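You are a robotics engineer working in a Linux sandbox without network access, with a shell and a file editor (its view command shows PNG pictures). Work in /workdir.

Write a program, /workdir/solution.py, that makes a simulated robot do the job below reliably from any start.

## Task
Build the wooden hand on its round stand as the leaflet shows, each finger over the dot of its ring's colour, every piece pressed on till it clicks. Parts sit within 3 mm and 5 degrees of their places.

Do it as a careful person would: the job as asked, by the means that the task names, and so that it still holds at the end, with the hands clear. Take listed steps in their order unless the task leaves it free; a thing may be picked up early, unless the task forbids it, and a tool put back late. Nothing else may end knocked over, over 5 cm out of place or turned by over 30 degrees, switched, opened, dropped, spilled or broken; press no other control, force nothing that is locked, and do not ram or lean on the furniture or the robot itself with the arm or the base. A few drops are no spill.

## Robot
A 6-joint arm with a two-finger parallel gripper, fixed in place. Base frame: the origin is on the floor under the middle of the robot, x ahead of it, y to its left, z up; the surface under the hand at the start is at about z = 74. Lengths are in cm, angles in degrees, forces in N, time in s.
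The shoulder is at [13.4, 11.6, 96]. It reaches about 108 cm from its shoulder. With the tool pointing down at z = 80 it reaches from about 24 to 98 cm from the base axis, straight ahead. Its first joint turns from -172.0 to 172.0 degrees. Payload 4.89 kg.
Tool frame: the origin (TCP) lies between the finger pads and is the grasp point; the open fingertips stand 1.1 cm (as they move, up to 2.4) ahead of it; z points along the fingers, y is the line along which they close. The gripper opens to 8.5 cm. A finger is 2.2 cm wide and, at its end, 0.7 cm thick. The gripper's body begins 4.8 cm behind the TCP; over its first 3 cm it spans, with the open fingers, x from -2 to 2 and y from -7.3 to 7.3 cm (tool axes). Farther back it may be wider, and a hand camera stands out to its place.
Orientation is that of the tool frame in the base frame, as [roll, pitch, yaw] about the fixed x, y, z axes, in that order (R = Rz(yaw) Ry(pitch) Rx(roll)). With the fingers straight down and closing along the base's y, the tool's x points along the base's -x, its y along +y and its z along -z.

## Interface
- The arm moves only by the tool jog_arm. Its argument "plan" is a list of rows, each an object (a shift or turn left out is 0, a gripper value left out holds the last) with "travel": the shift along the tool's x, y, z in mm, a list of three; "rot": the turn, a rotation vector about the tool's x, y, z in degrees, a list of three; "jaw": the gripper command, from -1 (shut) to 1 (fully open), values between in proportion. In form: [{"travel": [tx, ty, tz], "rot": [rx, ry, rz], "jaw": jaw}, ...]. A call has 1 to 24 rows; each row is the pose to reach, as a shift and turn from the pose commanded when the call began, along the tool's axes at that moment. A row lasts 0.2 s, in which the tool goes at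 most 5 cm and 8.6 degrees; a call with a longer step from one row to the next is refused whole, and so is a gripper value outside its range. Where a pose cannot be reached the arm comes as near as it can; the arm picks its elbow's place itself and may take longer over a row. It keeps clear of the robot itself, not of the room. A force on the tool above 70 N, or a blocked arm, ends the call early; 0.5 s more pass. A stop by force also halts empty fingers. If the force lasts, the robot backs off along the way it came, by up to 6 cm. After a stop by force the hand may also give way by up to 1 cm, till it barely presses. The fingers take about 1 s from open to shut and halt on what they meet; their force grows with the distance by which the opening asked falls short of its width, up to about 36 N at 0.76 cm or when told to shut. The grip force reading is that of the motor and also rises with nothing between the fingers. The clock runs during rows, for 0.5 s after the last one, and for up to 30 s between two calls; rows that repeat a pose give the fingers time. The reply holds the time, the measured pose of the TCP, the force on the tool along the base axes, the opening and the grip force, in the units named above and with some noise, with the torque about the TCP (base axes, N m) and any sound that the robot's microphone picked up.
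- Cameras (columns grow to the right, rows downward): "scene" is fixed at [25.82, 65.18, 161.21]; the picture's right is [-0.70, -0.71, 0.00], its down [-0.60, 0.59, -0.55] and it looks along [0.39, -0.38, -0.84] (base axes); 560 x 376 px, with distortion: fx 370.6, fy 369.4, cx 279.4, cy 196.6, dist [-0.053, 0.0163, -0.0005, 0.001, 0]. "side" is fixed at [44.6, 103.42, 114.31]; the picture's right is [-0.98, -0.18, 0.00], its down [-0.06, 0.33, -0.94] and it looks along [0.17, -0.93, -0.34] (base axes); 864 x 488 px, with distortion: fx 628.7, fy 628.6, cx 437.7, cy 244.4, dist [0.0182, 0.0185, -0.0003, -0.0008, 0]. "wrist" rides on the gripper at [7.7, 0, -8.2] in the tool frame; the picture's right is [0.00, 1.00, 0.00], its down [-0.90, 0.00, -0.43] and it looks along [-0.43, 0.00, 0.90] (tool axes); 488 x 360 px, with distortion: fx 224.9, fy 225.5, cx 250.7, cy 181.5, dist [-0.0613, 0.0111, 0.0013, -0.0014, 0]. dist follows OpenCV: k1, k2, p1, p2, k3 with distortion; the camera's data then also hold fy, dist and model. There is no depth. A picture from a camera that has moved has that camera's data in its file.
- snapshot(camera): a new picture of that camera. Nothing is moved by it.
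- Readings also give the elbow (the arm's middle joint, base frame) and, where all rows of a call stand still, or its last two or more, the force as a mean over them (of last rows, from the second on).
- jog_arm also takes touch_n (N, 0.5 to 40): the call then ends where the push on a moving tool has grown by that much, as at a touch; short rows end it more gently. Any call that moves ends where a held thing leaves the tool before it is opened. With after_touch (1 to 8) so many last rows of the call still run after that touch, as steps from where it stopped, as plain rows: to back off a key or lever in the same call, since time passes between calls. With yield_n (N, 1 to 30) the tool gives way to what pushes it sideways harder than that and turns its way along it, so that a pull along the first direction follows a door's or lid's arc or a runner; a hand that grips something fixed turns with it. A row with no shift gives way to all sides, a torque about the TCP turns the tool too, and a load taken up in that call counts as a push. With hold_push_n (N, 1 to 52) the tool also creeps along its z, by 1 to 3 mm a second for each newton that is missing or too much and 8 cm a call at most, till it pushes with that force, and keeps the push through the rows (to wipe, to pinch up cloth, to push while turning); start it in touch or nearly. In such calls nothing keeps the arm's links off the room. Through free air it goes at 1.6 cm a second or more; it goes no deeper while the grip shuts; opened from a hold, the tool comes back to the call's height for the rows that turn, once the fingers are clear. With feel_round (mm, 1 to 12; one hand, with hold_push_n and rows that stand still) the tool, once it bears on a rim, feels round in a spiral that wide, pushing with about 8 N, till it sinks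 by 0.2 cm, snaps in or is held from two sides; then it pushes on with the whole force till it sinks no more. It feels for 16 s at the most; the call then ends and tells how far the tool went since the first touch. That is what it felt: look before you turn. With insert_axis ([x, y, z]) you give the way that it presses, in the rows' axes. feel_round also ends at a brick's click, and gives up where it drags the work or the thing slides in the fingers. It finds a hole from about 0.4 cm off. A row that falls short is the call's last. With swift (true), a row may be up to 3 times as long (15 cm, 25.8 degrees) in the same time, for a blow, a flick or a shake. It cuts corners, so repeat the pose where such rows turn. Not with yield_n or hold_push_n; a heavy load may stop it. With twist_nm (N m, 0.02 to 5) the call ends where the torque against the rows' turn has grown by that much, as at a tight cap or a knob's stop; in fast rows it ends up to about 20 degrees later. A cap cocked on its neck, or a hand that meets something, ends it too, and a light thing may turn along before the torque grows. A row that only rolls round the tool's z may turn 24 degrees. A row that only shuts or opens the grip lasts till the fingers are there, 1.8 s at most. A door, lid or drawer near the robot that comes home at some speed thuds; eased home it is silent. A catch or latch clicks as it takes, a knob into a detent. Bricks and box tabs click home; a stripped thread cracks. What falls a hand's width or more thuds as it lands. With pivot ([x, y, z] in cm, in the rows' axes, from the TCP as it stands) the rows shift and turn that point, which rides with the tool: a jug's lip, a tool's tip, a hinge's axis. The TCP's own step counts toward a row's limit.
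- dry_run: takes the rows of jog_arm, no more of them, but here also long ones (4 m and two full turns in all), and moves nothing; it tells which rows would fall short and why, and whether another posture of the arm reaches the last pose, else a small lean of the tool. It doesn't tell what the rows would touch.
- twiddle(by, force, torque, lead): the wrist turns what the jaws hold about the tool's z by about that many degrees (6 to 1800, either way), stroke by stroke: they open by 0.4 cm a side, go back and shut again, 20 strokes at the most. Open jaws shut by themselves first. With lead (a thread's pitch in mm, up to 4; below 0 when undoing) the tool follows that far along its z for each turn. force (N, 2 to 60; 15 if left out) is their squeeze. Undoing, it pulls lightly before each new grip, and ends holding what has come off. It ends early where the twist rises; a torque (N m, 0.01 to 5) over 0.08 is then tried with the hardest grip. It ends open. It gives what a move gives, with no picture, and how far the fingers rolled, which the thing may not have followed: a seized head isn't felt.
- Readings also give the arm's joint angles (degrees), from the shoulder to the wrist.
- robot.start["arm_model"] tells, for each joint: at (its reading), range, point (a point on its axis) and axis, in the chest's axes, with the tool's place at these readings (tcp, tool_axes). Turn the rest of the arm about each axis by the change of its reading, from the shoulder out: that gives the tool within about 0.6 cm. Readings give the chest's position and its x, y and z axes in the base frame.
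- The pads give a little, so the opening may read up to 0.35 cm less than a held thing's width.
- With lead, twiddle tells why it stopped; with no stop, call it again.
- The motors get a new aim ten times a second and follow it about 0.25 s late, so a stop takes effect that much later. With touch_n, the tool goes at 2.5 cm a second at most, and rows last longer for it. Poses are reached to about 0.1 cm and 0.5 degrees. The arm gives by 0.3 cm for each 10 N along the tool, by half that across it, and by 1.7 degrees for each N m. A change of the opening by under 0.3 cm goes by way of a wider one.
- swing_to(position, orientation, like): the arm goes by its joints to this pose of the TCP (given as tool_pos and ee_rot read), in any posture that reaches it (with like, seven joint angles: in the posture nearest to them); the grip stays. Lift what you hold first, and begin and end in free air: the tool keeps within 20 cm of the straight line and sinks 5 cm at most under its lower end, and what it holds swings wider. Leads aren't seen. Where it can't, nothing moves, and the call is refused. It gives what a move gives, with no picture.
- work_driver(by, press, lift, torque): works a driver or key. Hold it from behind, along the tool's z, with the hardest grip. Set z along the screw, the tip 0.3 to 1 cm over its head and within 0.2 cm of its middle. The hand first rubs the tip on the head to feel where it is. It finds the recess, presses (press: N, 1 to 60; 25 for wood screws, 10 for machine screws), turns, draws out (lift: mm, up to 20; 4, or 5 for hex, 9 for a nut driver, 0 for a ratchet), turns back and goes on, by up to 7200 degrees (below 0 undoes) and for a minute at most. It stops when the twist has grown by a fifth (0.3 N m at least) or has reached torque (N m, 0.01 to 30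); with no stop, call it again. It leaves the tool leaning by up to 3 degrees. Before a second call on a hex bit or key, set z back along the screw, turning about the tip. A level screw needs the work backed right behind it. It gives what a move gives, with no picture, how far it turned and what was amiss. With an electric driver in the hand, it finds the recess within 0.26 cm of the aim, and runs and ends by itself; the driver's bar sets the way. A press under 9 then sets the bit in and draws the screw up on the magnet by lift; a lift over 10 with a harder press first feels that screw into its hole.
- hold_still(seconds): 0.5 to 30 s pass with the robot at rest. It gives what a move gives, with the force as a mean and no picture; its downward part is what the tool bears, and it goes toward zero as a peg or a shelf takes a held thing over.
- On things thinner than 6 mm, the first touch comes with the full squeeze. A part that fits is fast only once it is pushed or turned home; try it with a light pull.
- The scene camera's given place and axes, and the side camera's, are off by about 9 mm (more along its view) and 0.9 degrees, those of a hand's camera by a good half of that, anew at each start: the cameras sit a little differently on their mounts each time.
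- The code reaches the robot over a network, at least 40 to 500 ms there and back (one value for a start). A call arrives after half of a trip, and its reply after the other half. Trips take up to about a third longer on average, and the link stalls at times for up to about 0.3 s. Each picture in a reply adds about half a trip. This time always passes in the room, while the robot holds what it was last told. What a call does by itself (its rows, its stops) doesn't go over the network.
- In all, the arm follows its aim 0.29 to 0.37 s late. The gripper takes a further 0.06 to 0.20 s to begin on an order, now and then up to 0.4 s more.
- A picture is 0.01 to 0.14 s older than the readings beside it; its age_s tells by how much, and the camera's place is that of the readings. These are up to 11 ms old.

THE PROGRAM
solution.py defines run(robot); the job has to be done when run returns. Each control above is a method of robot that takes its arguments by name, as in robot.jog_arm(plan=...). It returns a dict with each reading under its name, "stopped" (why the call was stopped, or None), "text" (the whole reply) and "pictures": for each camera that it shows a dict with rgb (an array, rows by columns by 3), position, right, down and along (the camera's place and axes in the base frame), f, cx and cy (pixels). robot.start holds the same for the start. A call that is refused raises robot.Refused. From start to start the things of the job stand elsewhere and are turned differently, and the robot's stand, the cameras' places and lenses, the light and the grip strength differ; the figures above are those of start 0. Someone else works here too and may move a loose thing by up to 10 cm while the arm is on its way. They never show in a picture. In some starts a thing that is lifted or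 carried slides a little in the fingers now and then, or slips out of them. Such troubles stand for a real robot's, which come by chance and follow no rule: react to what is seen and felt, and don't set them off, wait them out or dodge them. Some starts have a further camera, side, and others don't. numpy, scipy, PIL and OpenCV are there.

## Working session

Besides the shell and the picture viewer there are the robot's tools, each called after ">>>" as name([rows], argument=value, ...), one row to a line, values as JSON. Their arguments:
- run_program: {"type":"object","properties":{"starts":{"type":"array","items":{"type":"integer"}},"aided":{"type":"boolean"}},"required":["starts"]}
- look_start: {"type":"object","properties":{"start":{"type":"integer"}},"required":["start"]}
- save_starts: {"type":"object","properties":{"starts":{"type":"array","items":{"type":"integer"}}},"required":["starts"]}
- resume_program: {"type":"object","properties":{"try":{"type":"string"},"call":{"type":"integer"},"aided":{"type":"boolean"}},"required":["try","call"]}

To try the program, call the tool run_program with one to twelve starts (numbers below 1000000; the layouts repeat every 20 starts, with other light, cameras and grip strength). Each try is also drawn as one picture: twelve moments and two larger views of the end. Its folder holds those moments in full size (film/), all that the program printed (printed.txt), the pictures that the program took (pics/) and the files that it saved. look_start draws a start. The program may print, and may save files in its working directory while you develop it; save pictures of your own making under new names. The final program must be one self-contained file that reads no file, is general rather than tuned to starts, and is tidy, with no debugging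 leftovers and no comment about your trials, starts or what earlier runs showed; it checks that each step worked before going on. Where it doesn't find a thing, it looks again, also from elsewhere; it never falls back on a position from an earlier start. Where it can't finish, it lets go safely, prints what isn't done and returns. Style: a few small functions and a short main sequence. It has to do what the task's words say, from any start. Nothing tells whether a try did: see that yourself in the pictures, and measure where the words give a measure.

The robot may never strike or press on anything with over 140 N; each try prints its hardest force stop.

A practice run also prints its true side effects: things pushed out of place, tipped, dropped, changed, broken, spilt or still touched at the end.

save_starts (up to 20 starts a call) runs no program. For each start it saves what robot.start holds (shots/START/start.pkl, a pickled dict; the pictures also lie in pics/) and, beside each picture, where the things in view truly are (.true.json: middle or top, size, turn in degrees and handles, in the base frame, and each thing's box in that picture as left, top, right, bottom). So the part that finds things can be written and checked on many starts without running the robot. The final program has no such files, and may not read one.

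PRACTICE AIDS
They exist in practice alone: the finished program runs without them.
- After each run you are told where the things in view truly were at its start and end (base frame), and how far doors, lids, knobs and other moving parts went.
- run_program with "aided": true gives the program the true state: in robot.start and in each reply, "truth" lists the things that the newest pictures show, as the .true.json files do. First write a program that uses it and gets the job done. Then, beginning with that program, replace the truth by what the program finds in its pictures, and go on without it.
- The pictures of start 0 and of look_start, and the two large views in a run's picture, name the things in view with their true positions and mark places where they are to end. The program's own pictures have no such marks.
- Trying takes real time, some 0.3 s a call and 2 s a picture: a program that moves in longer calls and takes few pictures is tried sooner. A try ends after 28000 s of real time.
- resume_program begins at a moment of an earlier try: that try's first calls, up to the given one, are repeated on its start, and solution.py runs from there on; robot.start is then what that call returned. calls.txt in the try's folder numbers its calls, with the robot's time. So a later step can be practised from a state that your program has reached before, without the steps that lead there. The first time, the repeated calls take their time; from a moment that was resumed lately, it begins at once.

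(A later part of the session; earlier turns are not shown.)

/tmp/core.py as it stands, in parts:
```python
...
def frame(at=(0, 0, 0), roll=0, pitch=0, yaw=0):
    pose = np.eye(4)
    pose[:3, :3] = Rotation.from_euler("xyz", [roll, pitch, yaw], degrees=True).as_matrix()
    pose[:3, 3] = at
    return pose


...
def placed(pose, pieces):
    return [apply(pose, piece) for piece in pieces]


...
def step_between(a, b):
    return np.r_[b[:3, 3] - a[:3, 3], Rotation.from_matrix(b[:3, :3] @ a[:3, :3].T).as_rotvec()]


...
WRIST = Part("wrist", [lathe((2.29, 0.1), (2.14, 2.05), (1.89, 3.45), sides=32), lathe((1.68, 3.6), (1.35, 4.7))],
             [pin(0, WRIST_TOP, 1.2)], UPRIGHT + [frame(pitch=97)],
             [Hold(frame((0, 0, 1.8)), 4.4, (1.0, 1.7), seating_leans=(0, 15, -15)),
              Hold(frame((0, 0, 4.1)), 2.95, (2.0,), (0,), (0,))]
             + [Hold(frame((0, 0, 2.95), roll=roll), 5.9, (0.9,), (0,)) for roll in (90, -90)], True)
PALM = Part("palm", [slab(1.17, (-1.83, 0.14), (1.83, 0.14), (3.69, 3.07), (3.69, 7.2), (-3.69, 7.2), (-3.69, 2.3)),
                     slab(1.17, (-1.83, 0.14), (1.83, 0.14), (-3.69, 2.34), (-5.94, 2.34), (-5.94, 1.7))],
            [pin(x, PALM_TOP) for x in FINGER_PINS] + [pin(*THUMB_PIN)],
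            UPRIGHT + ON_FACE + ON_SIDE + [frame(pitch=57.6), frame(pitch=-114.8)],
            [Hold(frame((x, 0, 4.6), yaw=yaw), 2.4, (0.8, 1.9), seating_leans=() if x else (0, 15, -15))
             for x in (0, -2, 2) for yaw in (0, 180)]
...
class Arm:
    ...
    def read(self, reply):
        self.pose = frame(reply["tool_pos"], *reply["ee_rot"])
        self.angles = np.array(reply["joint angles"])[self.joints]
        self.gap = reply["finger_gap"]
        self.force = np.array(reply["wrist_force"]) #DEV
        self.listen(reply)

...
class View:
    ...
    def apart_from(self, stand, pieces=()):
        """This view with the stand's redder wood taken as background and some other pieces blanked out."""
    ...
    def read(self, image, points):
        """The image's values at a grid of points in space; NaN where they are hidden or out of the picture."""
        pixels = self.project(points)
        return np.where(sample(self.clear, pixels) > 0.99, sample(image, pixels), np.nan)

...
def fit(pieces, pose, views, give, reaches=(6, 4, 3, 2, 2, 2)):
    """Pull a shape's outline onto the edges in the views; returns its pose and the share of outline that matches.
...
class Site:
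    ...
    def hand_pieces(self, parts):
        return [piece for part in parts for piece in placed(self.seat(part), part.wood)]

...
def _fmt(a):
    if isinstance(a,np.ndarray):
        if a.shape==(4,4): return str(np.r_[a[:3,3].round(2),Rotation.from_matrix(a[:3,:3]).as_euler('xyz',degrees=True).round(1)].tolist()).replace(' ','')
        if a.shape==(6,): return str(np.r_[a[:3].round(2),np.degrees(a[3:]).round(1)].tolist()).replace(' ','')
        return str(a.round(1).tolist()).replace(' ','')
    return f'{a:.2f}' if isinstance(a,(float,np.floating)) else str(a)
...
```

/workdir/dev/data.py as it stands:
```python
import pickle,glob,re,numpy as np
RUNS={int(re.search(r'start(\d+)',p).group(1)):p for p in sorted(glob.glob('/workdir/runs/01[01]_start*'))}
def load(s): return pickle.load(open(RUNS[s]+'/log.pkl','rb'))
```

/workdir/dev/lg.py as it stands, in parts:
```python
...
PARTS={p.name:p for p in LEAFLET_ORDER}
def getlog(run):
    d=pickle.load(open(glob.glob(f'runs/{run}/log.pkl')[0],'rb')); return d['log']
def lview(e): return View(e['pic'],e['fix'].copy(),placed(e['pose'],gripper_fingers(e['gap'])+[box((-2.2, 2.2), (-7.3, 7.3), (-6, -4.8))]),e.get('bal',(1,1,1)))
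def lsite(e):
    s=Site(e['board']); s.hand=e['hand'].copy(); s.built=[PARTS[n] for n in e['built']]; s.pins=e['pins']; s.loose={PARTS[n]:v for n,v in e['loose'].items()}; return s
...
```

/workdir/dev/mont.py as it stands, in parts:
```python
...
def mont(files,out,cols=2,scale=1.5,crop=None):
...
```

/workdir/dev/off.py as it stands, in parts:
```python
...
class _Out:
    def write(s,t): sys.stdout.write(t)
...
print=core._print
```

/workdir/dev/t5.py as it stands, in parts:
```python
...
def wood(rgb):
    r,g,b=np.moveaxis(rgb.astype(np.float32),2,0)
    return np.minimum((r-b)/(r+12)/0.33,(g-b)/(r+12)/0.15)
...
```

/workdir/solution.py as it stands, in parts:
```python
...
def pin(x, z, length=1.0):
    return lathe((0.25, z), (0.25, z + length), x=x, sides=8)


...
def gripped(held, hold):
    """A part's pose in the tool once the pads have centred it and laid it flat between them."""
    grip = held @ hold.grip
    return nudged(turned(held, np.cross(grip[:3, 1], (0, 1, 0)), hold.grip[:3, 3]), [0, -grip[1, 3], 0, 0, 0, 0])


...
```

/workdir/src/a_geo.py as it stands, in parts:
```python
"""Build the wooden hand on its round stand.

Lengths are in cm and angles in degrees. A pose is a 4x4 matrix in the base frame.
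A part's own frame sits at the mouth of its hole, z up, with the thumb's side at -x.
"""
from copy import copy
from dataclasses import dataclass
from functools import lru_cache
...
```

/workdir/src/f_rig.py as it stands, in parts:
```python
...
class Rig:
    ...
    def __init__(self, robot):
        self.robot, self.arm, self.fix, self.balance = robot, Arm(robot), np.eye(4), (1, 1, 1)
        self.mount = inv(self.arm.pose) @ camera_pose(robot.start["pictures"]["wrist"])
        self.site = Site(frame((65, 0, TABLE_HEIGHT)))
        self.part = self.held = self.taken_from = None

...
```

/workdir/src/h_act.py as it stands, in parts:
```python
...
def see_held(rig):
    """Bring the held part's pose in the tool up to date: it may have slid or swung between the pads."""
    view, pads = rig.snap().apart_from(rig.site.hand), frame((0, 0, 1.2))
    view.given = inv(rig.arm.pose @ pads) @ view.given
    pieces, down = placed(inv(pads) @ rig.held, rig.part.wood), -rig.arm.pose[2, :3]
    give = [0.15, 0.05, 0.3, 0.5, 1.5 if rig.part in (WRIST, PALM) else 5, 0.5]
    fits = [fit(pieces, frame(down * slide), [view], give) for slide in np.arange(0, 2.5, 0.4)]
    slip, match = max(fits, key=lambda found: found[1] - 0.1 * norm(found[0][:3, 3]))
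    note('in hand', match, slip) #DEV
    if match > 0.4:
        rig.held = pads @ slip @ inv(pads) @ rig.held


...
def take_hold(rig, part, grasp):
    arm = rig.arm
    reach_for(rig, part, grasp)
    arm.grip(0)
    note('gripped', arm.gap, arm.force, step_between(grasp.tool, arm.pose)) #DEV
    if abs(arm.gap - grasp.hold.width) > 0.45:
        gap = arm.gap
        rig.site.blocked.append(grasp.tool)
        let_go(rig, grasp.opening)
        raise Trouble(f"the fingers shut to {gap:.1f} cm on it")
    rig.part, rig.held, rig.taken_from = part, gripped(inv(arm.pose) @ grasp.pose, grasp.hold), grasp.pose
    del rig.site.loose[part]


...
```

View /workdir/v/a.png

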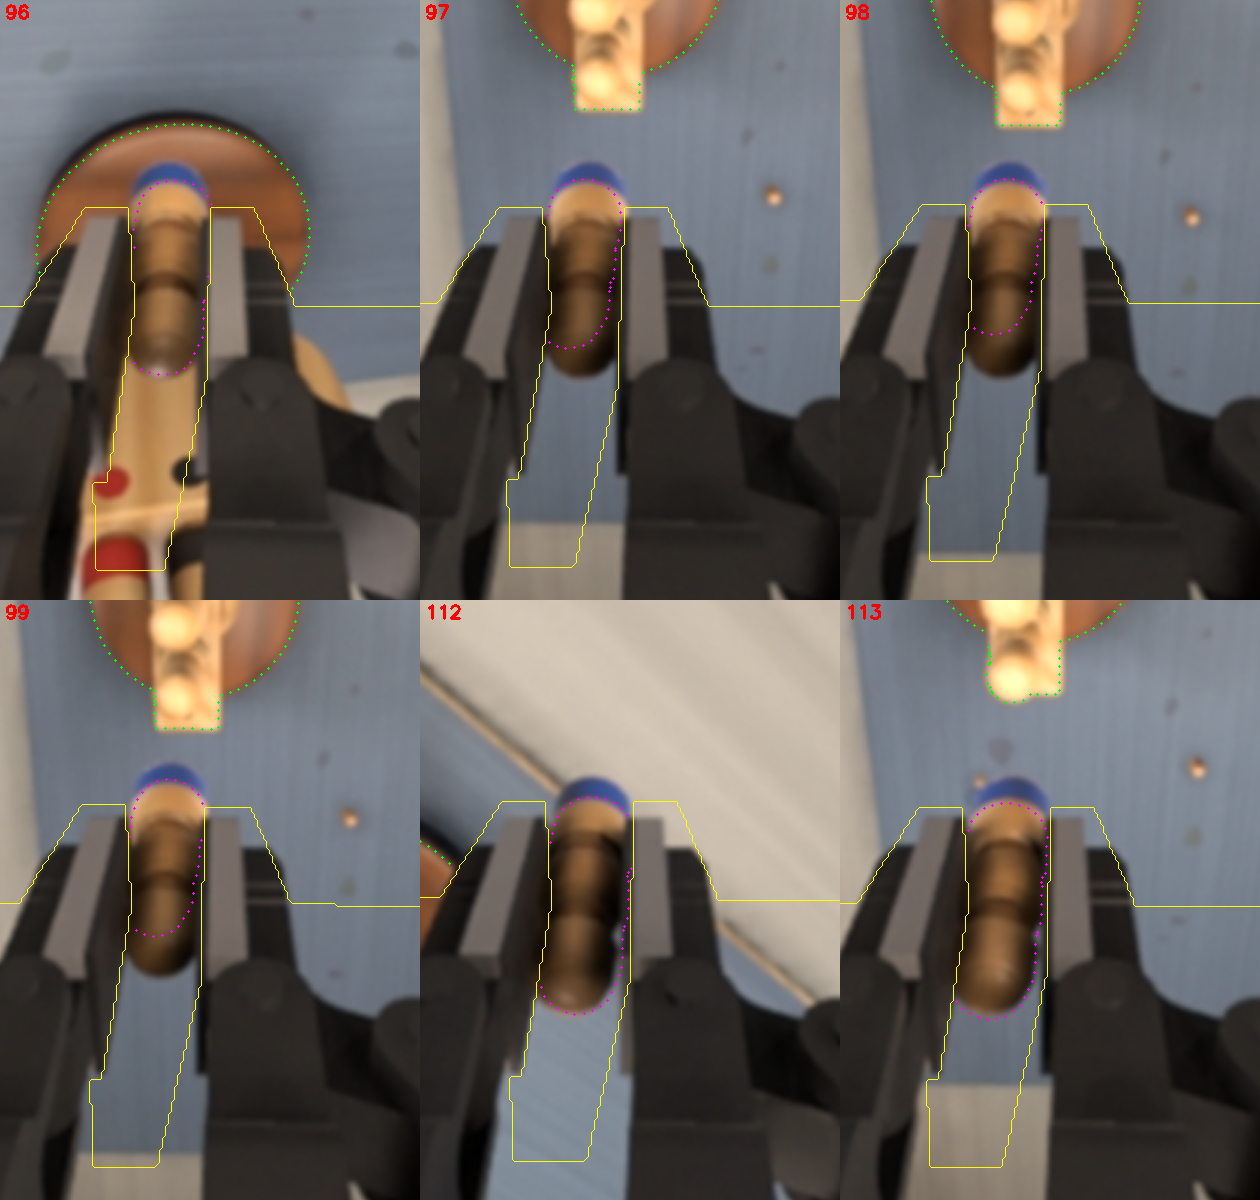

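```bash
cd /workdir; cat dev/off.py | head -30; python3 - <<'E'
import glob,re,numpy as np
rows=[]
for f in sorted(glob.glob('runs/03[045]_*/notes.txt')):
    part=None; fits=[]; drop=False
    for l in open(f):
        m=re.match(r'\[(\d+) p(\d+) t\d+\] (.*)',l)
        if not m: continue
        t=m.group(3); p=int(m.group(2))
        if t.startswith('chose'): part=t.split()[1]; fits=[]; drop=False
        if 'TESTDROP' in t: drop=True
        if t.startswith('in hand'):
            v=eval(t.split()[3]); fits.append((p,float(t.split()[2]),v[2],v[4]))
        if (t.startswith('touched') or t.startswith('put down')) and not drop:
            v=eval(re.findall(r'\[[^\]]*\]',t)[1]); rows.append((f.split('/')[1],part,t.split()[0],v[2],fits[:]))
print(len(rows))
for r in rows:
    tot=sum(x[2] for x in r[4]); tilt=sum(x[3] for x in r[4])
    if abs(tot)>0.35 or abs(tilt)>3.5: print(r[0],r[1],r[2],'dz',r[3],'slide',round(tot,2),'tilt',round(tilt,1),[(x[0],x[1]) for x in r[4]])
E
```

```text
import sys,os,time,importlib,glob; sys.path.insert(0,'/workdir/dev'); os.chdir('/workdir')
from data import *; from mont import mont
src=''.join(open(f).read() for f in sorted(glob.glob('src/[a-y]_*.py')))
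open('/tmp/core.py','w').write(src+open('dev/tail_dev.py').read()); sys.path.insert(0,'/tmp')
from core import *
def mkview(e,fix): return View(e['pic'],fix,[apply(e['pose'],p) for p in gripper_fingers(e['gap'])+[box((-2.4, 2.4), (-7.6, 7.6), (-6, -4.7))]])
def views(d,tag,fix): return [mkview(e,fix) for e in d['log'] if e['tag']==tag and e['cam']=='wrist']
NAMES={'wooden wrist':WRIST,'wooden palm':PALM,'wooden thumb':THUMB,**{f.name:f for f in FINGERS}}
def true_pose(t):
    p=NAMES[t['name']]; T=frame([*t['centre'][:2],t['foot_top_z'][0]],yaw=t['yaw'])
    return T@frame([{PALM:1.1,THUMB:.43}.get(p,0),0,0])
def draw(v,pieces,scale=3,pad=14,size=None):
    P,uv,n,_=v.outline(pieces,2); c=v.project(np.vstack(pieces))
    lo=np.maximum(c.min(0)-pad,0).astype(int); hi=np.maximum((c.max(0)+pad).astype(int),lo+5)
    im=np.pad(v.rgb,((0,200),(0,200),(0,0)))[lo[1]:hi[1],lo[0]:hi[0],::-1].clip(0,255).astype(np.uint8)
    if im.size==0: return np.zeros((5,5,3),np.uint8)
    if size: scale=size/max(im.shape[:2])
    im=cv2.resize(im,None,fx=scale,fy=scale,interpolation=cv2.INTER_CUBIC)
    for p in (uv-lo+0.5)*scale-0.5: cv2.circle(im,(int(round(p[0])),int(round(p[1]))),1,(255,0,255),-1)
    return im
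def calib(d):
    fix=np.eye(4); vs=views(d,'stand',fix); S=frame(d['S'])
    S,m=fit(STAND.wood,S,vs,[2,2,1,.01,.01,.01,.7,.7,.7,.7,.7,.7],(16,12,8,6,4,3,2,2,2))
    return fix,S,m
import core
class _Out:
    def write(s,t): sys.stdout.write(t)
    def flush(s): pass
def verbose(on=True):
    if on: core._ST.update(f=_Out(),n=0,t=0,truth={})
159
030_start313 wrist touched dz 0.94 slide 0.4 tilt 1.0 [(20, 0.89), (21, 0.87)]
034_start336 thumb put dz -0.17 slide 0.24 tilt -4.2 [(152, 0.7), (153, 0.7)]
034_start338 thumb put dz -0.06 slide 0.16 tilt -3.7 [(107, 0.68), (108, 0.7)]
035_start341 blue-ringed touched dz 5.32 slide 0.92 tilt -7.4 [(96, 0.56), (97, 0.58)]
035_start341 blue-ringed put dz -0.87 slide 0.81 tilt -7.8 [(96, 0.56), (97, 0.58), (99, 0.57), (100, 0.54)]
```

```bash
cd /workdir; cat > dev/t_held.py <<'E'
from lg import *
import re
def see(e,held,mask,slides):
    s=lsite(e); part=PARTS[e['part']]
    behind=placed(s.hand,s.hand_pieces(s.built)) if mask else ()
    view,pads=lview(e).apart_from(s.hand,behind),frame((0,0,1.2))
    view.given=inv(e['pose']@pads)@view.given
    pieces,down=placed(inv(pads)@held,part.wood),-e['pose'][2,:3]
    give=[0.15,0.05,0.3,0.5,1.5 if part in (WRIST,PALM) else 5,0.5]
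    fits=[fit(pieces,frame(down*k),[view],give) for k in slides]
    slip,match=max(fits,key=lambda f:f[1]-0.1*norm(f[0][:3,3]))
    return (pads@slip@inv(pads)@held if match>0.4 else held),match
V={'old':(0,np.arange(0,2.5,.4)),'mask':(1,np.arange(0,2.5,.4)),'neg':(0,np.arange(-.8,2.5,.4))}
for f in sorted(glob.glob(f'runs/{sys.argv[1]}/notes.txt')):
    run=f.split('/')[1]; L=getlog(run); chains=[]
    for l in open(f):
        m=re.match(r'\[(\d+) p(\d+) t\d+\] (.*)',l)
        if not m: continue
        if m.group(3).startswith('gripped'): chains.append([])
        if m.group(3).startswith('in hand'): chains[-1].append(int(m.group(2)))
    for c in chains:
        if not c: continue
        h0=L[c[0]-1]['held']; out={}
        for k,(mask,sl) in V.items():
            h=h0; ms=[]
            for p in c[:2]: h,m=see(L[p-1],h,mask,sl); ms.append(round(m,2))
            part=PARTS[L[c[0]-1]['part']]; d=step_between(h0,h); out[k]=(np.r_[d[[0,2]],np.degrees(d[4])],ms)
        a=np.array([v[0] for v in out.values()])
        if (np.ptp(a,axis=0)>[.1,.2,1.5]).any(): print(run,part.name[:6],c[:2],*[f'{k} {v[0].round(2)} {[float(x) for x in v[1]]}' for k,v in out.items()],flush=True)
E
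(timeout 560 python3 dev/t_held.py '035_*' > /tmp/h1.txt 2>&1 &  timeout 560 python3 dev/t_held.py '030_*' > /tmp/h2.txt 2>&1; wait); cat /tmp/h1.txt /tmp/h2.txt | cut -c1-220
```

```text
035_start340 red-ri [86, 87] old [0.04 0.11 0.6 ] [0.77, 0.72] mask [0.15 0.24 3.32] [0.77, 0.64] neg [0.04 0.11 0.6 ] [0.77, 0.72]
030_start306 thumb [110, 111] old [-0.29  0.26 -0.48] [0.8, 0.54] mask [-0.55  0.52 -0.54] [0.8, 0.65] neg [-0.29  0.26 -0.48] [0.8, 0.54]
030_start307 red-ri [60, 61] old [0.07 0.07 0.62] [0.8, 0.72] mask [ 0.01  0.05 -0.22] [0.8, 0.68] neg [ 0.13 -0.15 -1.34] [0.83, 0.74]
030_start309 red-ri [60, 61] old [-0.06  0.1   0.56] [0.63, 0.66] mask [0.02 0.12 1.48] [0.63, 0.63] neg [-0.03  0.01 -0.24] [0.63, 0.68]
030_start310 blue-r [81, 82] old [-0.06  0.14  0.69] [0.81, 0.85] mask [-0.06  0.14  0.69] [0.81, 0.85] neg [ 0.02 -0.09 -1.12] [0.82, 0.87]
030_start311 red-ri [83, 84] old [-0.07  0.01 -0.89] [0.72, 0.8] mask [-0.02  0.02 -0.18] [0.72, 0.74] neg [-0.05 -0.08 -1.87] [0.72, 0.84]
030_start312 red-ri [60, 61] old [-0.08 -0.07 -0.9 ] [0.76, 0.69] mask [ 0.08 -0.01  1.32] [0.76, 0.67] neg [-0.08 -0.07 -0.9 ] [0.76, 0.69]
030_start313 red-ri [60, 61] old [-0.04  0.   -0.41] [0.66, 0.72] mask [0.02 0.02 0.44] [0.66, 0.68] neg [-0.02 -0.07 -1.27] [0.66, 0.74]
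030_start315 red-ri [83, 84] old [-0.09 -0.02 -0.87] [0.69, 0.7] mask [0.05 0.02 0.94] [0.69, 0.68] neg [-0.09 -0.02 -0.87] [0.69, 0.7]
```

```bash
cd /workdir; cat > dev/t_held1.py <<'E'
from lg import *
L=getlog('035_start341')
for p in (96,97):
  e=L[p-1]; held=L[95]['held']; s=lsite(e); part=PARTS[e['part']]
  for mask in (0,1):
    behind=placed(s.hand,s.hand_pieces(s.built)) if mask else ()
    view,pads=lview(e).apart_from(s.hand,behind),frame((0,0,1.2))
    view.given=inv(e['pose']@pads)@view.given
    pieces,down=placed(inv(pads)@held,part.wood),-e['pose'][2,:3]
    give=[0.15,0.05,0.3,0.5,5,0.5]
    for k in (-.4,0,.4,.8):
        slip,m=fit(pieces,frame(down*k),[view],give); print(p,mask,k,round(m,2),core._fmt(slip))
ims=[]
for p in (96,97):
    v=lview(L[p-1]).apart_from(lsite(L[p-1]).hand)
    ims.append(cv2.resize(v.rgb[170:270,215:285,::-1].clip(0,255).astype(np.uint8),None,fx=5,fy=5,interpolation=cv2.INTER_NEAREST))
    ims.append(cv2.resize(cv2.cvtColor(((v.wood[170:270,215:285]+1)*127).astype(np.uint8),cv2.COLOR_GRAY2BGR),None,fx=5,fy=5,interpolation=cv2.INTER_NEAREST))
mont(ims,'v/a.png',4,1)
E
python3 dev/t_held1.py
```

```text
96 0 -0.4 0.38 [0.07,0.05,-0.2,0.1,-0.2,-0.0]
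96 0 0 0.4 [0.0,-0.04,-0.06,0.1,-0.0,-0.0]
96 0 0.4 0.52 [-0.06,-0.11,0.2,0.1,-1.9,-0.0]
96 0 0.8 0.56 [-0.1,-0.15,0.58,0.1,-5.1,-0.0]
96 1 -0.4 0.31 [0.04,0.06,-0.35,0.0,1.8,-0.0]
96 1 0 0.48 [-0.0,-0.01,-0.05,0.1,-0.0,-0.0]
96 1 0.4 0.65 [-0.05,-0.08,0.25,0.1,-2.5,-0.0]
96 1 0.8 0.77 [-0.1,-0.15,0.56,0.0,-5.0,-0.0]
97 0 -0.4 0.69 [0.08,-0.0,-0.22,0.0,-0.7,0.0]
97 0 0 0.68 [-0.03,0.0,-0.06,0.1,-0.0,0.0]
97 0 0.4 0.68 [-0.13,-0.0,0.08,0.1,0.7,-0.0]
97 0 0.8 0.51 [-0.15,-0.03,0.51,0.1,-3.5,-0.0]
97 1 -0.4 0.69 [0.08,-0.0,-0.22,0.0,-0.7,0.0]
97 1 0 0.68 [-0.03,0.0,-0.06,0.1,-0.0,0.0]
97 1 0.4 0.68 [-0.13,-0.0,0.08,0.1,0.7,-0.0]
97 1 0.8 0.51 [-0.15,-0.03,0.51,0.1,-3.5,-0.0]
```

View /workdir/v/a.png

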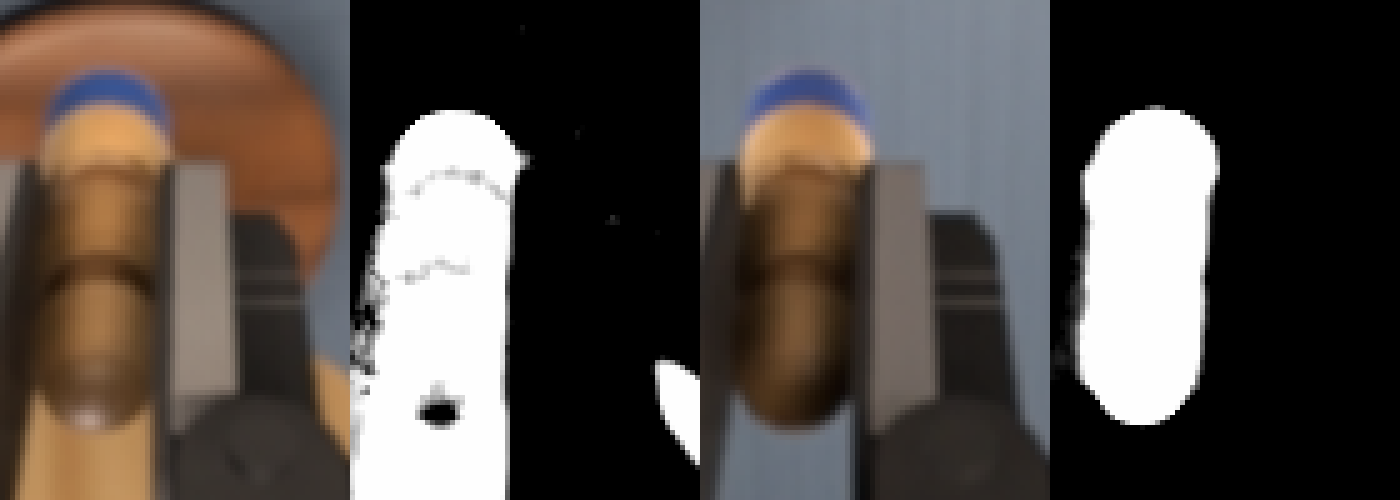

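```bash
cd /workdir; python3 - <<'E'
s=open('dev/t_held.py').read()
s=s.replace("def see(e,held,mask,slides):","def see(e,held,mask,slides,h0):")
s=s.replace("behind=placed(s.hand,s.hand_pieces(s.built)) if mask else ()","behind=()")
s=s.replace("    slip,match=max(","    if mask: fits.append(fit(pieces,inv(pads)@h0@inv(held)@pads,[view],give))\n    slip,match=max(")
s=s.replace("V={'old':(0,np.arange(0,2.5,.4)),'mask':(1,np.arange(0,2.5,.4)),'neg':(0,np.arange(-.8,2.5,.4))}","V={'old':(0,np.arange(0,2.5,.4)),'back':(1,np.arange(0,2.5,.4))}")
s=s.replace("see(L[p-1],h,mask,sl)","see(L[p-1],h,mask,sl,h0)").replace("[.1,.2,1.5]","[.06,.1,1.]")
open('dev/t_held.py','w').write(s)
E
(timeout 560 python3 dev/t_held.py '03[45]_*' > /tmp/h1.txt 2>&1 &  timeout 560 python3 dev/t_held.py '03[01]_*' > /tmp/h2.txt 2>&1; wait); cat /tmp/h1.txt /tmp/h2.txt | cut -c1-220
```

```text
035_start341 green- [76, 77] old [0.01 0.23 1.07] [0.59, 0.76] back [0.04 0.13 0.18] [0.59, 0.77]
035_start341 blue-r [96, 97] old [-0.7   0.89 -7.38] [0.56, 0.58] back [-0.03 -0.06 -0.13] [0.56, 0.68]
030_start308 green- [50, 51] old [-0.01  0.2   1.38] [0.62, 0.71] back [0.   0.12 0.33] [0.62, 0.71]
030_start310 blue-r [81, 82] old [-0.06  0.14  0.69] [0.81, 0.85] back [-0.02  0.02 -0.23] [0.81, 0.91]
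030_start314 black- [40, 41] old [-0.07  0.08  0.93] [0.6, 0.55] back [-0.05 -0.   -0.49] [0.6, 0.57]
030_start315 wrist [20, 21] old [-0.04  0.13  1.27] [0.81, 0.71] back [-0.03  0.08  0.09] [0.81, 0.72]
031_start318 red-ri [72, 73] old [-0.06  0.11  1.03] [0.69, 0.77] back [-0.03  0.    0.04] [0.69, 0.78]
031_start321 red-ri [90, 91] old [-0.1   0.07  0.38] [0.7, 0.72] back [-0.06 -0.04 -0.34] [0.7, 0.76]
```

```bash
cd /workdir; cat src/e_site.py src/g_plan.py
```

```text
# ---------------------------------------------------------------- the table and what is on it

VOXEL, NOTHING = 0.4, np.empty((0, 3))
PERCHES = UPRIGHT + [frame((0, 0, 0.5), yaw=yaw) @ frame(pitch=20) @ frame(yaw=-yaw)  # on a pin, straight or cocked
                     for yaw in range(0, 360, 45)]


class Site:
    """The board (at table height, x towards the leaflet), the hand (top of the stand) and the loose parts."""

    def __init__(self, board):
        self.board, self.hand = board, board @ frame((0, 0, BOARD_THICK + STAND_HEIGHT), yaw=-90)
        self.built, self.loose, self.pins = [], {}, {}
        self.clutter, self.blocked = NOTHING, []

    def seat(self, part):
        """A part's place in the hand's frame."""
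        if part in FINGERS:
            return frame((self.pins[part.colour], 0, WRIST_TOP + PALM_TOP))
        if part is THUMB:
            return frame((THUMB_PIN[0], 0, WRIST_TOP + THUMB_PIN[1]))
        return frame((0, 0, WRIST_TOP if part is PALM else 0))

    def is_at_seat(self, part, pose):
        return norm(pose[:3, 3] - (self.hand @ self.seat(part))[:3, 3]) < 1.6

    def next_part(self):
        return LEAFLET_ORDER[len(self.built)]

    def hand_pieces(self, parts):
        return [piece for part in parts for piece in placed(self.seat(part), part.wood)]

    def hand_points(self):
        return np.vstack([apply(self.hand @ self.seat(part), part.points) for part in [STAND, *self.built]])

    def ground(self, points, inset=0):
        """The height of the table, the board or the stand under each point, with their edges drawn in by inset."""
        on_board = (abs(apply(inv(self.board), points)[..., :2]) < BOARD_SIZE / 2 - inset).all(-1)
        on_stand = norm(points[..., :2] - self.hand[:2, 3], axis=-1) < STAND_RADIUS - inset
        return np.where(on_stand, self.hand[2, 3], self.board[2, 3] + BOARD_THICK * on_board)

    def terrain(self, margin, skip=None, hand=True, clutter=True, ceiling=0):
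        """A function that gives the least headroom of some points over the things here, widened by a margin."""
        points = [apply(pose, part.points) for part, pose in self.loose.items() if part is not skip]
        points = np.vstack([NOTHING] + points + [self.clutter] * clutter + [self.hand_points()] * hand)

        def cells(where):
            return tuple(((where[:, :2] - self.board[:2, 3]) * 4 + 320).astype(int).clip(0, 639).T)

        tops = np.full((640, 640), self.board[2, 3] + ceiling, np.float32)
        np.maximum.at(tops, cells(points), points[:, 2])
        tops = cv2.dilate(tops, cv2.getStructuringElement(cv2.MORPH_ELLIPSE, (2 * round(4 * margin) + 1,) * 2))

        def headroom(where):
            behind = apply(inv(self.board), where)[:, 0] - BOARD_SIZE[0] / 2
            leaflet = self.board[2, 3] + np.clip((behind - 2.5 + min(margin, 2)) * 1.4, 0, 28)
            return (where[:, 2] - np.max([tops[cells(where)], self.ground(where), leaflet], axis=0)).min()

        return headroom


def plan_grid(height):
    xs, ys = np.arange(15, 125, 0.25), np.arange(-70, 110, 0.25)
    return box(xs, ys, [height]).reshape(len(xs), len(ys), 3)


def average(layers):
    return np.nansum(layers, 0) / np.maximum(np.isfinite(layers).sum(0), 1)


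def find_board(views, table):
    """The pose of the bluish patch on the table that is most nearly of the board's size, and whether it is whole."""
    grid, best, least = plan_grid(table + BOARD_THICK), None, np.inf
    blueness = average([view.read(view.blueness, grid) + 1 for view in views]) - 1
    for level in np.arange(-0.45, 0.5, 0.03):
        blue = cv2.morphologyEx((blueness > level).astype(np.uint8), cv2.MORPH_OPEN, np.ones((9, 9)))
        patches, count = ndimage.label(blue)
        if count:
            patch = grid[patches == 1 + np.bincount(patches.ravel())[1:].argmax()]
            middle, size, yaw = cv2.minAreaRect(patch[:, :2].astype(np.float32))
            misfit = abs(np.sort(size) - BOARD_SIZE).max()
            if misfit < least:
                best, least = frame((*middle, table), yaw=(yaw + 90 * (size[0] > size[1]) + 90) % 180 - 90), misfit
    return best, least < 3


def white_balance(view, board):
    """Gains for red, green and blue that give the board and the table before it their usual tints."""
    casts = []
    for name, xs, height in (("board", range(-13, 14), BOARD_THICK), ("table", range(-32, -17), 0)):
        points = apply(board, box(xs, range(-38, 39), [height]))[None]
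        colours = sample(view.rgb, view.project(points))[np.isfinite(view.read(view.wood, points))]
        r, g, b = np.log(colours[colours.max(1) < 240] + 3).T
        casts.append(np.c_[r - g, b - g] - GROUND_TINTS[name])
    red, blue = np.exp(-np.median(np.vstack(casts), axis=0))
    return red, 1, blue


def find_stand(site, views):
    """The hand's pose moved to the round patch of wood that is on or by the board."""
    grid = plan_grid(site.hand[2, 3] - 0.3)
    wood = average([view.read(view.wood, grid) for view in views]).astype(np.float32)
    radius = np.hypot(*np.mgrid[-30:31, -30:31]) / 4
    disc, rim = radius < STAND_RADIUS - 0.4, abs(radius - STAND_RADIUS - 1.2) < 0.7
    likeness = cv2.filter2D(wood, -1, disc / disc.sum() - rim / rim.sum())
    likeness[(abs(apply(inv(site.board), grid)[..., :2]) > BOARD_SIZE / 2 + 2).any(-1)] = -2
    hand = site.hand.copy()
    hand[:2, 3] = grid.reshape(-1, 3)[likeness.argmax(), :2]
    return hand


def carve(site, views, middle, extent):
    """Voxels over the ground around a point, and which of them look like wood in nearly every view."""
    ticks = [np.arange(-half, half, VOXEL) for half in extent] + [np.arange(VOXEL / 2, 10, VOXEL)]
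    grid = box(*ticks).reshape(*map(len, ticks), 3) + [*middle[:2], 0]
    grid[..., 2] += site.ground(grid[:, :, :1])
    votes = np.array([view.read(view.wood, grid.reshape(len(grid), -1, 3)) for view in views])
    ayes, noes = (np.nansum((sign * votes).clip(0, 1), 0).reshape(grid.shape[:3]) for sign in (1, -1))
    before_leaflet = apply(inv(site.board), grid)[..., 0] < BOARD_SIZE[0] / 2 + 6
    return grid, (ayes >= 1.5) & (noes < 0.25 * ayes) & before_leaflet


@lru_cache
def templates(part):
    """For each way that a part can rest: its pose over a foot voxel, and the voxels in it and just beside it."""
    found = []
    for rest, yaw in product(part.rests, range(0, 360, 20)):
        if yaw and part.round and rest is UPRIGHT[0]:
            continue
        pose = frame(yaw=yaw) @ rest
        pose[:3, 3] -= [*apply(pose, part.middle * [0, 0, 1])[:2], apply(pose, part.points)[:, 2].min()]
        solid = np.zeros((48, 48, 25), bool)
        shell = apply(pose, skin(part.wood, 0.3)) / VOXEL + [24.5, 24.5, 0]
        solid[tuple(shell.astype(int).clip(0, [47, 47, 24]).T)] = True
        gap = ndimage.distance_transform_edt(~ndimage.binary_fill_holes(solid))
        inside, beside = np.argwhere(solid) - [24, 24, 0], np.argwhere((gap > 1) & (gap < 2.5)) - [24, 24, 0]
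        found.append((pose, *(cells[::len(cells) // 100 + 1] for cells in (inside, beside))))
    return found


def guesses(part, grid, solid, count=12):
    """The resting poses of a part that agree best with the wooden voxels."""
    lean, feet = np.pad(solid, ((24, 24), (24, 24), (0, 0))), np.argwhere(solid[..., :7].any(2))
    full, strides, ranked = ndimage.binary_dilation(lean), np.array(lean.strides), []
    starts = (feet + 24) @ strides[:2, None]
    for pose, inside, beside in templates(part):
        merit = full.take(starts + inside @ strides).mean(1) - lean.take(starts + beside @ strides).mean(1)
        while len(merit) and merit.max() > 0.3:
            foot = feet[merit.argmax()]
            ranked.append((merit.max(), nudged(pose, [*(grid[(*foot, 0)] - [0, 0, VOXEL / 2]), 0, 0, 0])))
            merit[norm(feet - foot, axis=1) < 8] = 0
    return [pose for _, pose in sorted(ranked, key=lambda guess: -guess[0])[:count]]


def sightings(site, part, views, starts):
    """Fitted poses of a part and their merits: from some starting poses, and on its pin if its turn has come."""
    for start in starts:
        pose, match = fit_loose(part, start, views)
        yield part, pose, match * ring_agreement(part, pose, views)
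    for perch in PERCHES if part is site.next_part() else ():
        yield part, *fit_loose(part, site.hand @ site.seat(part) @ perch, views)


def recognise(site, views, middle, extent, least):
    """The loose parts in an area, as {part: pose}, and the wood there that none of them explains."""
    views = [view.apart_from(site.hand, placed(site.hand, site.hand_pieces(site.built))) for view in views]
    grid, solid = carve(site, views, middle, extent)
    taken, found, fits = site.hand_points(), {}, []
    solid[solid] = cKDTree(taken).query(grid[solid])[0] > 0.5
    for part in [part for part in LEAFLET_ORDER if part not in site.built]:
        known = [site.loose[part]] if part in site.loose else []
        fits += sightings(site, part, views, known + guesses(part, grid, solid))
    for part, pose, match in sorted(fits, key=lambda entry: -entry[2]):
        points = apply(pose, part.points)
        if match < least or part in found or (site.ground(points, 1) - points[:, 2]).max() > 0.4:
            continue
        if np.mean(cKDTree(taken).query(points)[0] < 0.25) < 0.3:
            found[part], taken = fit_resting(part, pose, match, views), np.vstack([taken, points])
            note('seen', part.name, match, found[part]) #DEV
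    standing = np.cumprod(ndimage.binary_dilation(solid, iterations=2), axis=2) > 0
    rest = grid[solid & standing]
    return found, rest[cKDTree(taken).query(rest)[0] > 1.5]


# ---------------------------------------------------------------- choosing a grasp

@dataclass
class Grasp:
    """A way to take a part: its pose (a round part's is turned to suit), the tool's, and the pose in the tool."""
    hold: Hold
    can_seat: bool
    pose: np.ndarray
    tool: np.ndarray
    held: np.ndarray
    opening: float = OPEN


def backed_off(tool):
    return tool @ frame((0, 0, -3))


def gripped(held, hold):
    """A part's pose in the tool once the pads have centred it and laid it flat between them."""
    grip = held @ hold.grip
    return nudged(turned(held, np.cross(grip[:3, 1], (0, 1, 0)), hold.grip[:3, 3]), [0, -grip[1, 3], 0, 0, 0, 0])


def grasps(site, part, pose):
    """Every grasp that comes from above with the pads about level; the deepest and straightest come first."""
    level = heading(pose[2, :2] if pose[2, 2] < 0.98 else (inv(pose) @ site.hand)[:3, 0])
    poses = [pose @ frame(yaw=level + spin) for spin in range(0, 360, 15)] if part.round else [pose]
    ranked = []
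    for (k, hold), roll in product(enumerate(part.holds), (0, 10, -10)):
        for (i, lean), (j, depth) in product(enumerate(hold.leans), enumerate(hold.depths)):
            slant = np.radians(lean)
            if (pad_tip(hold.width) - depth) * abs(np.sin(slant)) + 1.1 * abs(np.cos(slant)) < 0.3:
                continue  # the pads would not reach past the part's middle
            offset = hold.grip @ frame(roll=roll, pitch=180 - lean) @ frame((0, 0, -depth))
            held = gripped(inv(offset), hold)
            can_seat = lean in hold.seating_leans and not (roll and part is THUMB)  # slanting pads twist the thumb
            for spun in poses:
                tool = spun @ offset
                if tool[2, 2] < -0.4 and abs(tool[2, 1]) < 0.35:
                    twist = abs((heading(tool[:3, 1]) - heading(tool[:3, 3]) + 90) % 360 - 180)
                    cost = i + j + k * (3 if part.round else 1) + abs(roll) + 10 * abs(tool[2, 1]) + twist / 100
                    ranked.append((cost, Grasp(hold, can_seat, spun, tool, held)))
    return [grasp for _, grasp in sorted(ranked, key=lambda entry: entry[0])]


def can_work_at(rig, headroom, tool, gaps):
    """Whether the gripper fits at a pose and on its way there, and the arm can lift from it."""
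    gripper = np.vstack([gripper_points(round(gap, 1)) for gap in gaps])
    return (all(rig.room(headroom, pose, gripper) > 0.12 for pose in (tool, backed_off(tool)))
            and rig.arm.solve(raised(tool, 12)) is not None)


def seat_for(rig, part, held, gaps):
    """The part's seat, turned if the part is round, such that the gripper can bring it there."""
    site = rig.site
    loose, hand = site.terrain(0.5, part, hand=False, clutter=False), site.terrain(0, part, clutter=False)
    for spin in (90, 45, 135, 0, 180, -45, -135) if part is WRIST else (0, 180) if part.round else (0,):
        seat = site.seat(part) @ frame(yaw=spin)
        tool = site.hand @ seat @ inv(held)
        if can_work_at(rig, loose, tool, gaps) and rig.room(hand, tool, body_points()) > 0:
            return seat
    return None


def spot_for(rig, part, held, gaps, rests):
    """A free place on the table before the board where the part can be put down in one of these attitudes."""
    site = rig.site
    headroom, crowd = site.terrain(1.5, part), site.terrain(6, part)
    near = site.loose.get(part, rig.arm.pose)[:3, 3]
    rows = [apply(site.board, box([x], range(-30, 31, 6), [0])) for x in (-20.5, -26)]
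    spots = [spot for row in rows for spot in row[norm(row - near, axis=1).argsort()] if crowd(spot[None]) > -1.5]
    for spot, rest in product(spots, rests):
        if rest[2, 2] < 0.9 and norm(spot[:2]) < 55:
            continue  # too near the robot for the leaning grasp that will stand it up
        pose = resting(part, frame(yaw=heading(spot)) @ rest, spot)
        if can_work_at(rig, headroom, pose @ inv(held), gaps):
            return pose
    return None


def standing_attitudes(part, held):
    """Upright with the tool pointing away from the robot, or nearly; a thumb bent that way could not be taken well."""
    facing = heading(inv(held)[:3, 1]) - 90
    attitudes = [frame(yaw=turn - facing) for turn in (0, 40, -40, 80, -80, 120, -120)]
    return [attitude for attitude in attitudes if part is not THUMB or attitude[0, 0] > -0.7]


def lying_attitudes(pose):
    """Lying as now, but with the top end towards the robot."""
    return [frame(yaw=180 + turn - heading(pose[:3, 2])) @ pose for turn in (0, 30, -30, 60, -60)]


def target_for(rig, part, grasp, aim):
    """Where a grasp can take the part for this aim, or None."""
    gaps = grasp.opening, grasp.hold.width
    if aim == "seat":
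        return seat_for(rig, part, grasp.held, gaps)
    attitudes = standing_attitudes(part, grasp.held) if aim == "upright" else lying_attitudes(grasp.pose)
    return spot_for(rig, part, grasp.held, gaps, attitudes)


def choose(rig, part, pose):
    """A grasp and where it takes the part: to its seat if one can, else upright to a free spot, else lying."""
    site, on_seat = rig.site, rig.site.is_at_seat(part, pose)
    options = [grasp for grasp in grasps(site, part, pose)
               if all(norm(step_between(grasp.tool, tool) * [1, 1, 1, 1.5, 1.5, 1.5]) > 0.6 for tool in site.blocked)]
    for aim, (play, margin) in product(("seat", "upright", "lying"), ((2.0, 1.0), (1.4, 0.5), (0.9, 0.25))):
        headroom, hopeless = site.terrain(0 if on_seat else margin, part, clutter=margin > 0.3 and not on_seat), set()
        for grasp in options:
            if id(grasp.held) in hopeless or aim == "seat" and not grasp.can_seat:
                continue
            grasp.opening = min(OPEN, grasp.hold.width + play)
            if can_work_at(rig, headroom, grasp.tool, (grasp.opening, grasp.hold.width)):
                target = target_for(rig, part, grasp, aim)
                if target is not None:
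                    note('chose', part.name, aim, part.holds.index(grasp.hold), round(angle(grasp.held[:3,2],-UP)), margin, grasp.tool) #DEV
                    return grasp, target, aim == "seat"
                hopeless.add(id(grasp.held))
    raise Trouble("the gripper does not fit round it")
```

```bash
cd /workdir; python3 - <<'E'
def sub(f,a,b):
    s=open(f).read(); assert s.count(a)==1,(f,a,s.count(a)); open(f,'w').write(s.replace(a,b))
sub('src/h_act.py',"""    fits = [fit(pieces, frame(down * slide), [view], give) for slide in np.arange(0, 2.5, 0.4)]
""","""    unmoved = inv(pads) @ rig.first_held @ inv(rig.held) @ pads
    slips = [frame(down * slide) for slide in np.arange(0, 2.5, 0.4)] + [unmoved]
    fits = [fit(pieces, slip, [view], give) for slip in slips]
""")
sub('src/h_act.py',"""    rig.part, rig.held, rig.taken_from = part, gripped(inv(arm.pose) @ grasp.pose, grasp.hold), grasp.pose
""","""    rig.part, rig.taken_from = part, grasp.pose
    rig.held = rig.first_held = gripped(inv(arm.pose) @ grasp.pose, grasp.hold)
""")
sub('src/f_rig.py',"self.part = self.held = self.taken_from = None","self.part = self.held = self.first_held = self.taken_from = None")
sub('src/a_geo.py','''"""Build the wooden hand on its round stand.

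''','''"""Build the wooden hand on its round stand.

The hand camera finds the board, the stand and the loose parts by fitting their outlines to its pictures. In the
leaflet's order each part is taken (stood up first if it lies), pressed on till its click is heard, and then looked
at; the dots on the palm tell which finger goes on which pin. After any trouble the part is found and taken anew.

''')
E
dev/build.sh clean; awk 'length>120' solution.py | wc -l; grep -n "note(\|DEV\|TODO\|#" solution.py | grep -v "# ------" | cut -c1-170; python3 - <<'E'
import ast,re
s=open('/workdir/solution.py').read(); t=ast.parse(s)
names=[n.name for n in ast.walk(t) if isinstance(n,(ast.FunctionDef,ast.ClassDef))]
for n in t.body:
    if isinstance(n,ast.Assign):
        names+=[x.id for tg in n.targets for x in ast.walk(tg) if isinstance(x,ast.Name)]
    if isinstance(n,(ast.Import,ast.ImportFrom)): names+=[(a.asname or a.name) for a in n.names]
print('unused',[n for n in names if len(re.findall(r'\b'+n+r'\b',s))<2])
L=sorted(((n.end_lineno-n.lineno+1,n.name) for n in ast.walk(t) if isinstance(n,ast.FunctionDef)),reverse=True); print(len(L),L[:8])
E
cat src/[a-y]_*.py | wc -l; ls src
```

```text
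1232 solution.py
0
111:         "wood": (0.25, -0.3)}  # log(red / green), log(blue / green)
124:    depths: tuple  # how far ahead of the TCP the pads may meet it
125:    leans: tuple = LEANS  # of the tool about the closing line, from straight down the grip's z
126:    seating_leans: tuple = ()  # those with which the part may be pressed on
195:OPEN, SHUT = 8.5, 0.8  # under SHUT there is nothing between the fingers
196:POSTURE = [(-180, 180), (-25, 180), (18, 156), (-180, 250), (20, 160), (-180, 180)]  # clear of the robot's own body
237:        self.clicks = 0  # catches heard to take, less those heard to let go
521:PERCHES = UPRIGHT + [frame((0, 0, 0.5), yaw=yaw) @ frame(pitch=20) @ frame(yaw=-yaw)  # on a pin, straight or cocked
703:CEILING = 9.5  # no loose part stands higher than this over the table
704:CLOSE = [(18, 38), (21, 38), (25, 33), (22, 18), (28, 15), (34, 10), (24, -20)]  # camera distance and slant
918:                continue  # the pads would not reach past the part's middle
921:            can_seat = lean in hold.seating_leans and not (roll and part is THUMB)  # slanting pads twist the thumb
959:            continue  # too near the robot for the leaning grasp that will stand it up
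1120:    if site.is_at_seat(part, pose) and rig.arm.clicks > len(site.built):  # it has dropped onto its pin and clicked
unused ['run', '__post_init__']
111 [(33, 'fit'), (22, 'look'), (21, 'outline'), (20, 'grasps'), (18, 'terrain'), (18, 'recognise'), (18, 'reach_for'), (17, 'locate')]
1252
a_geo.py
b_parts.py
c_arm.py
d_vision.py
e_site.py
f_rig.py
g_plan.py
h_act.py
```

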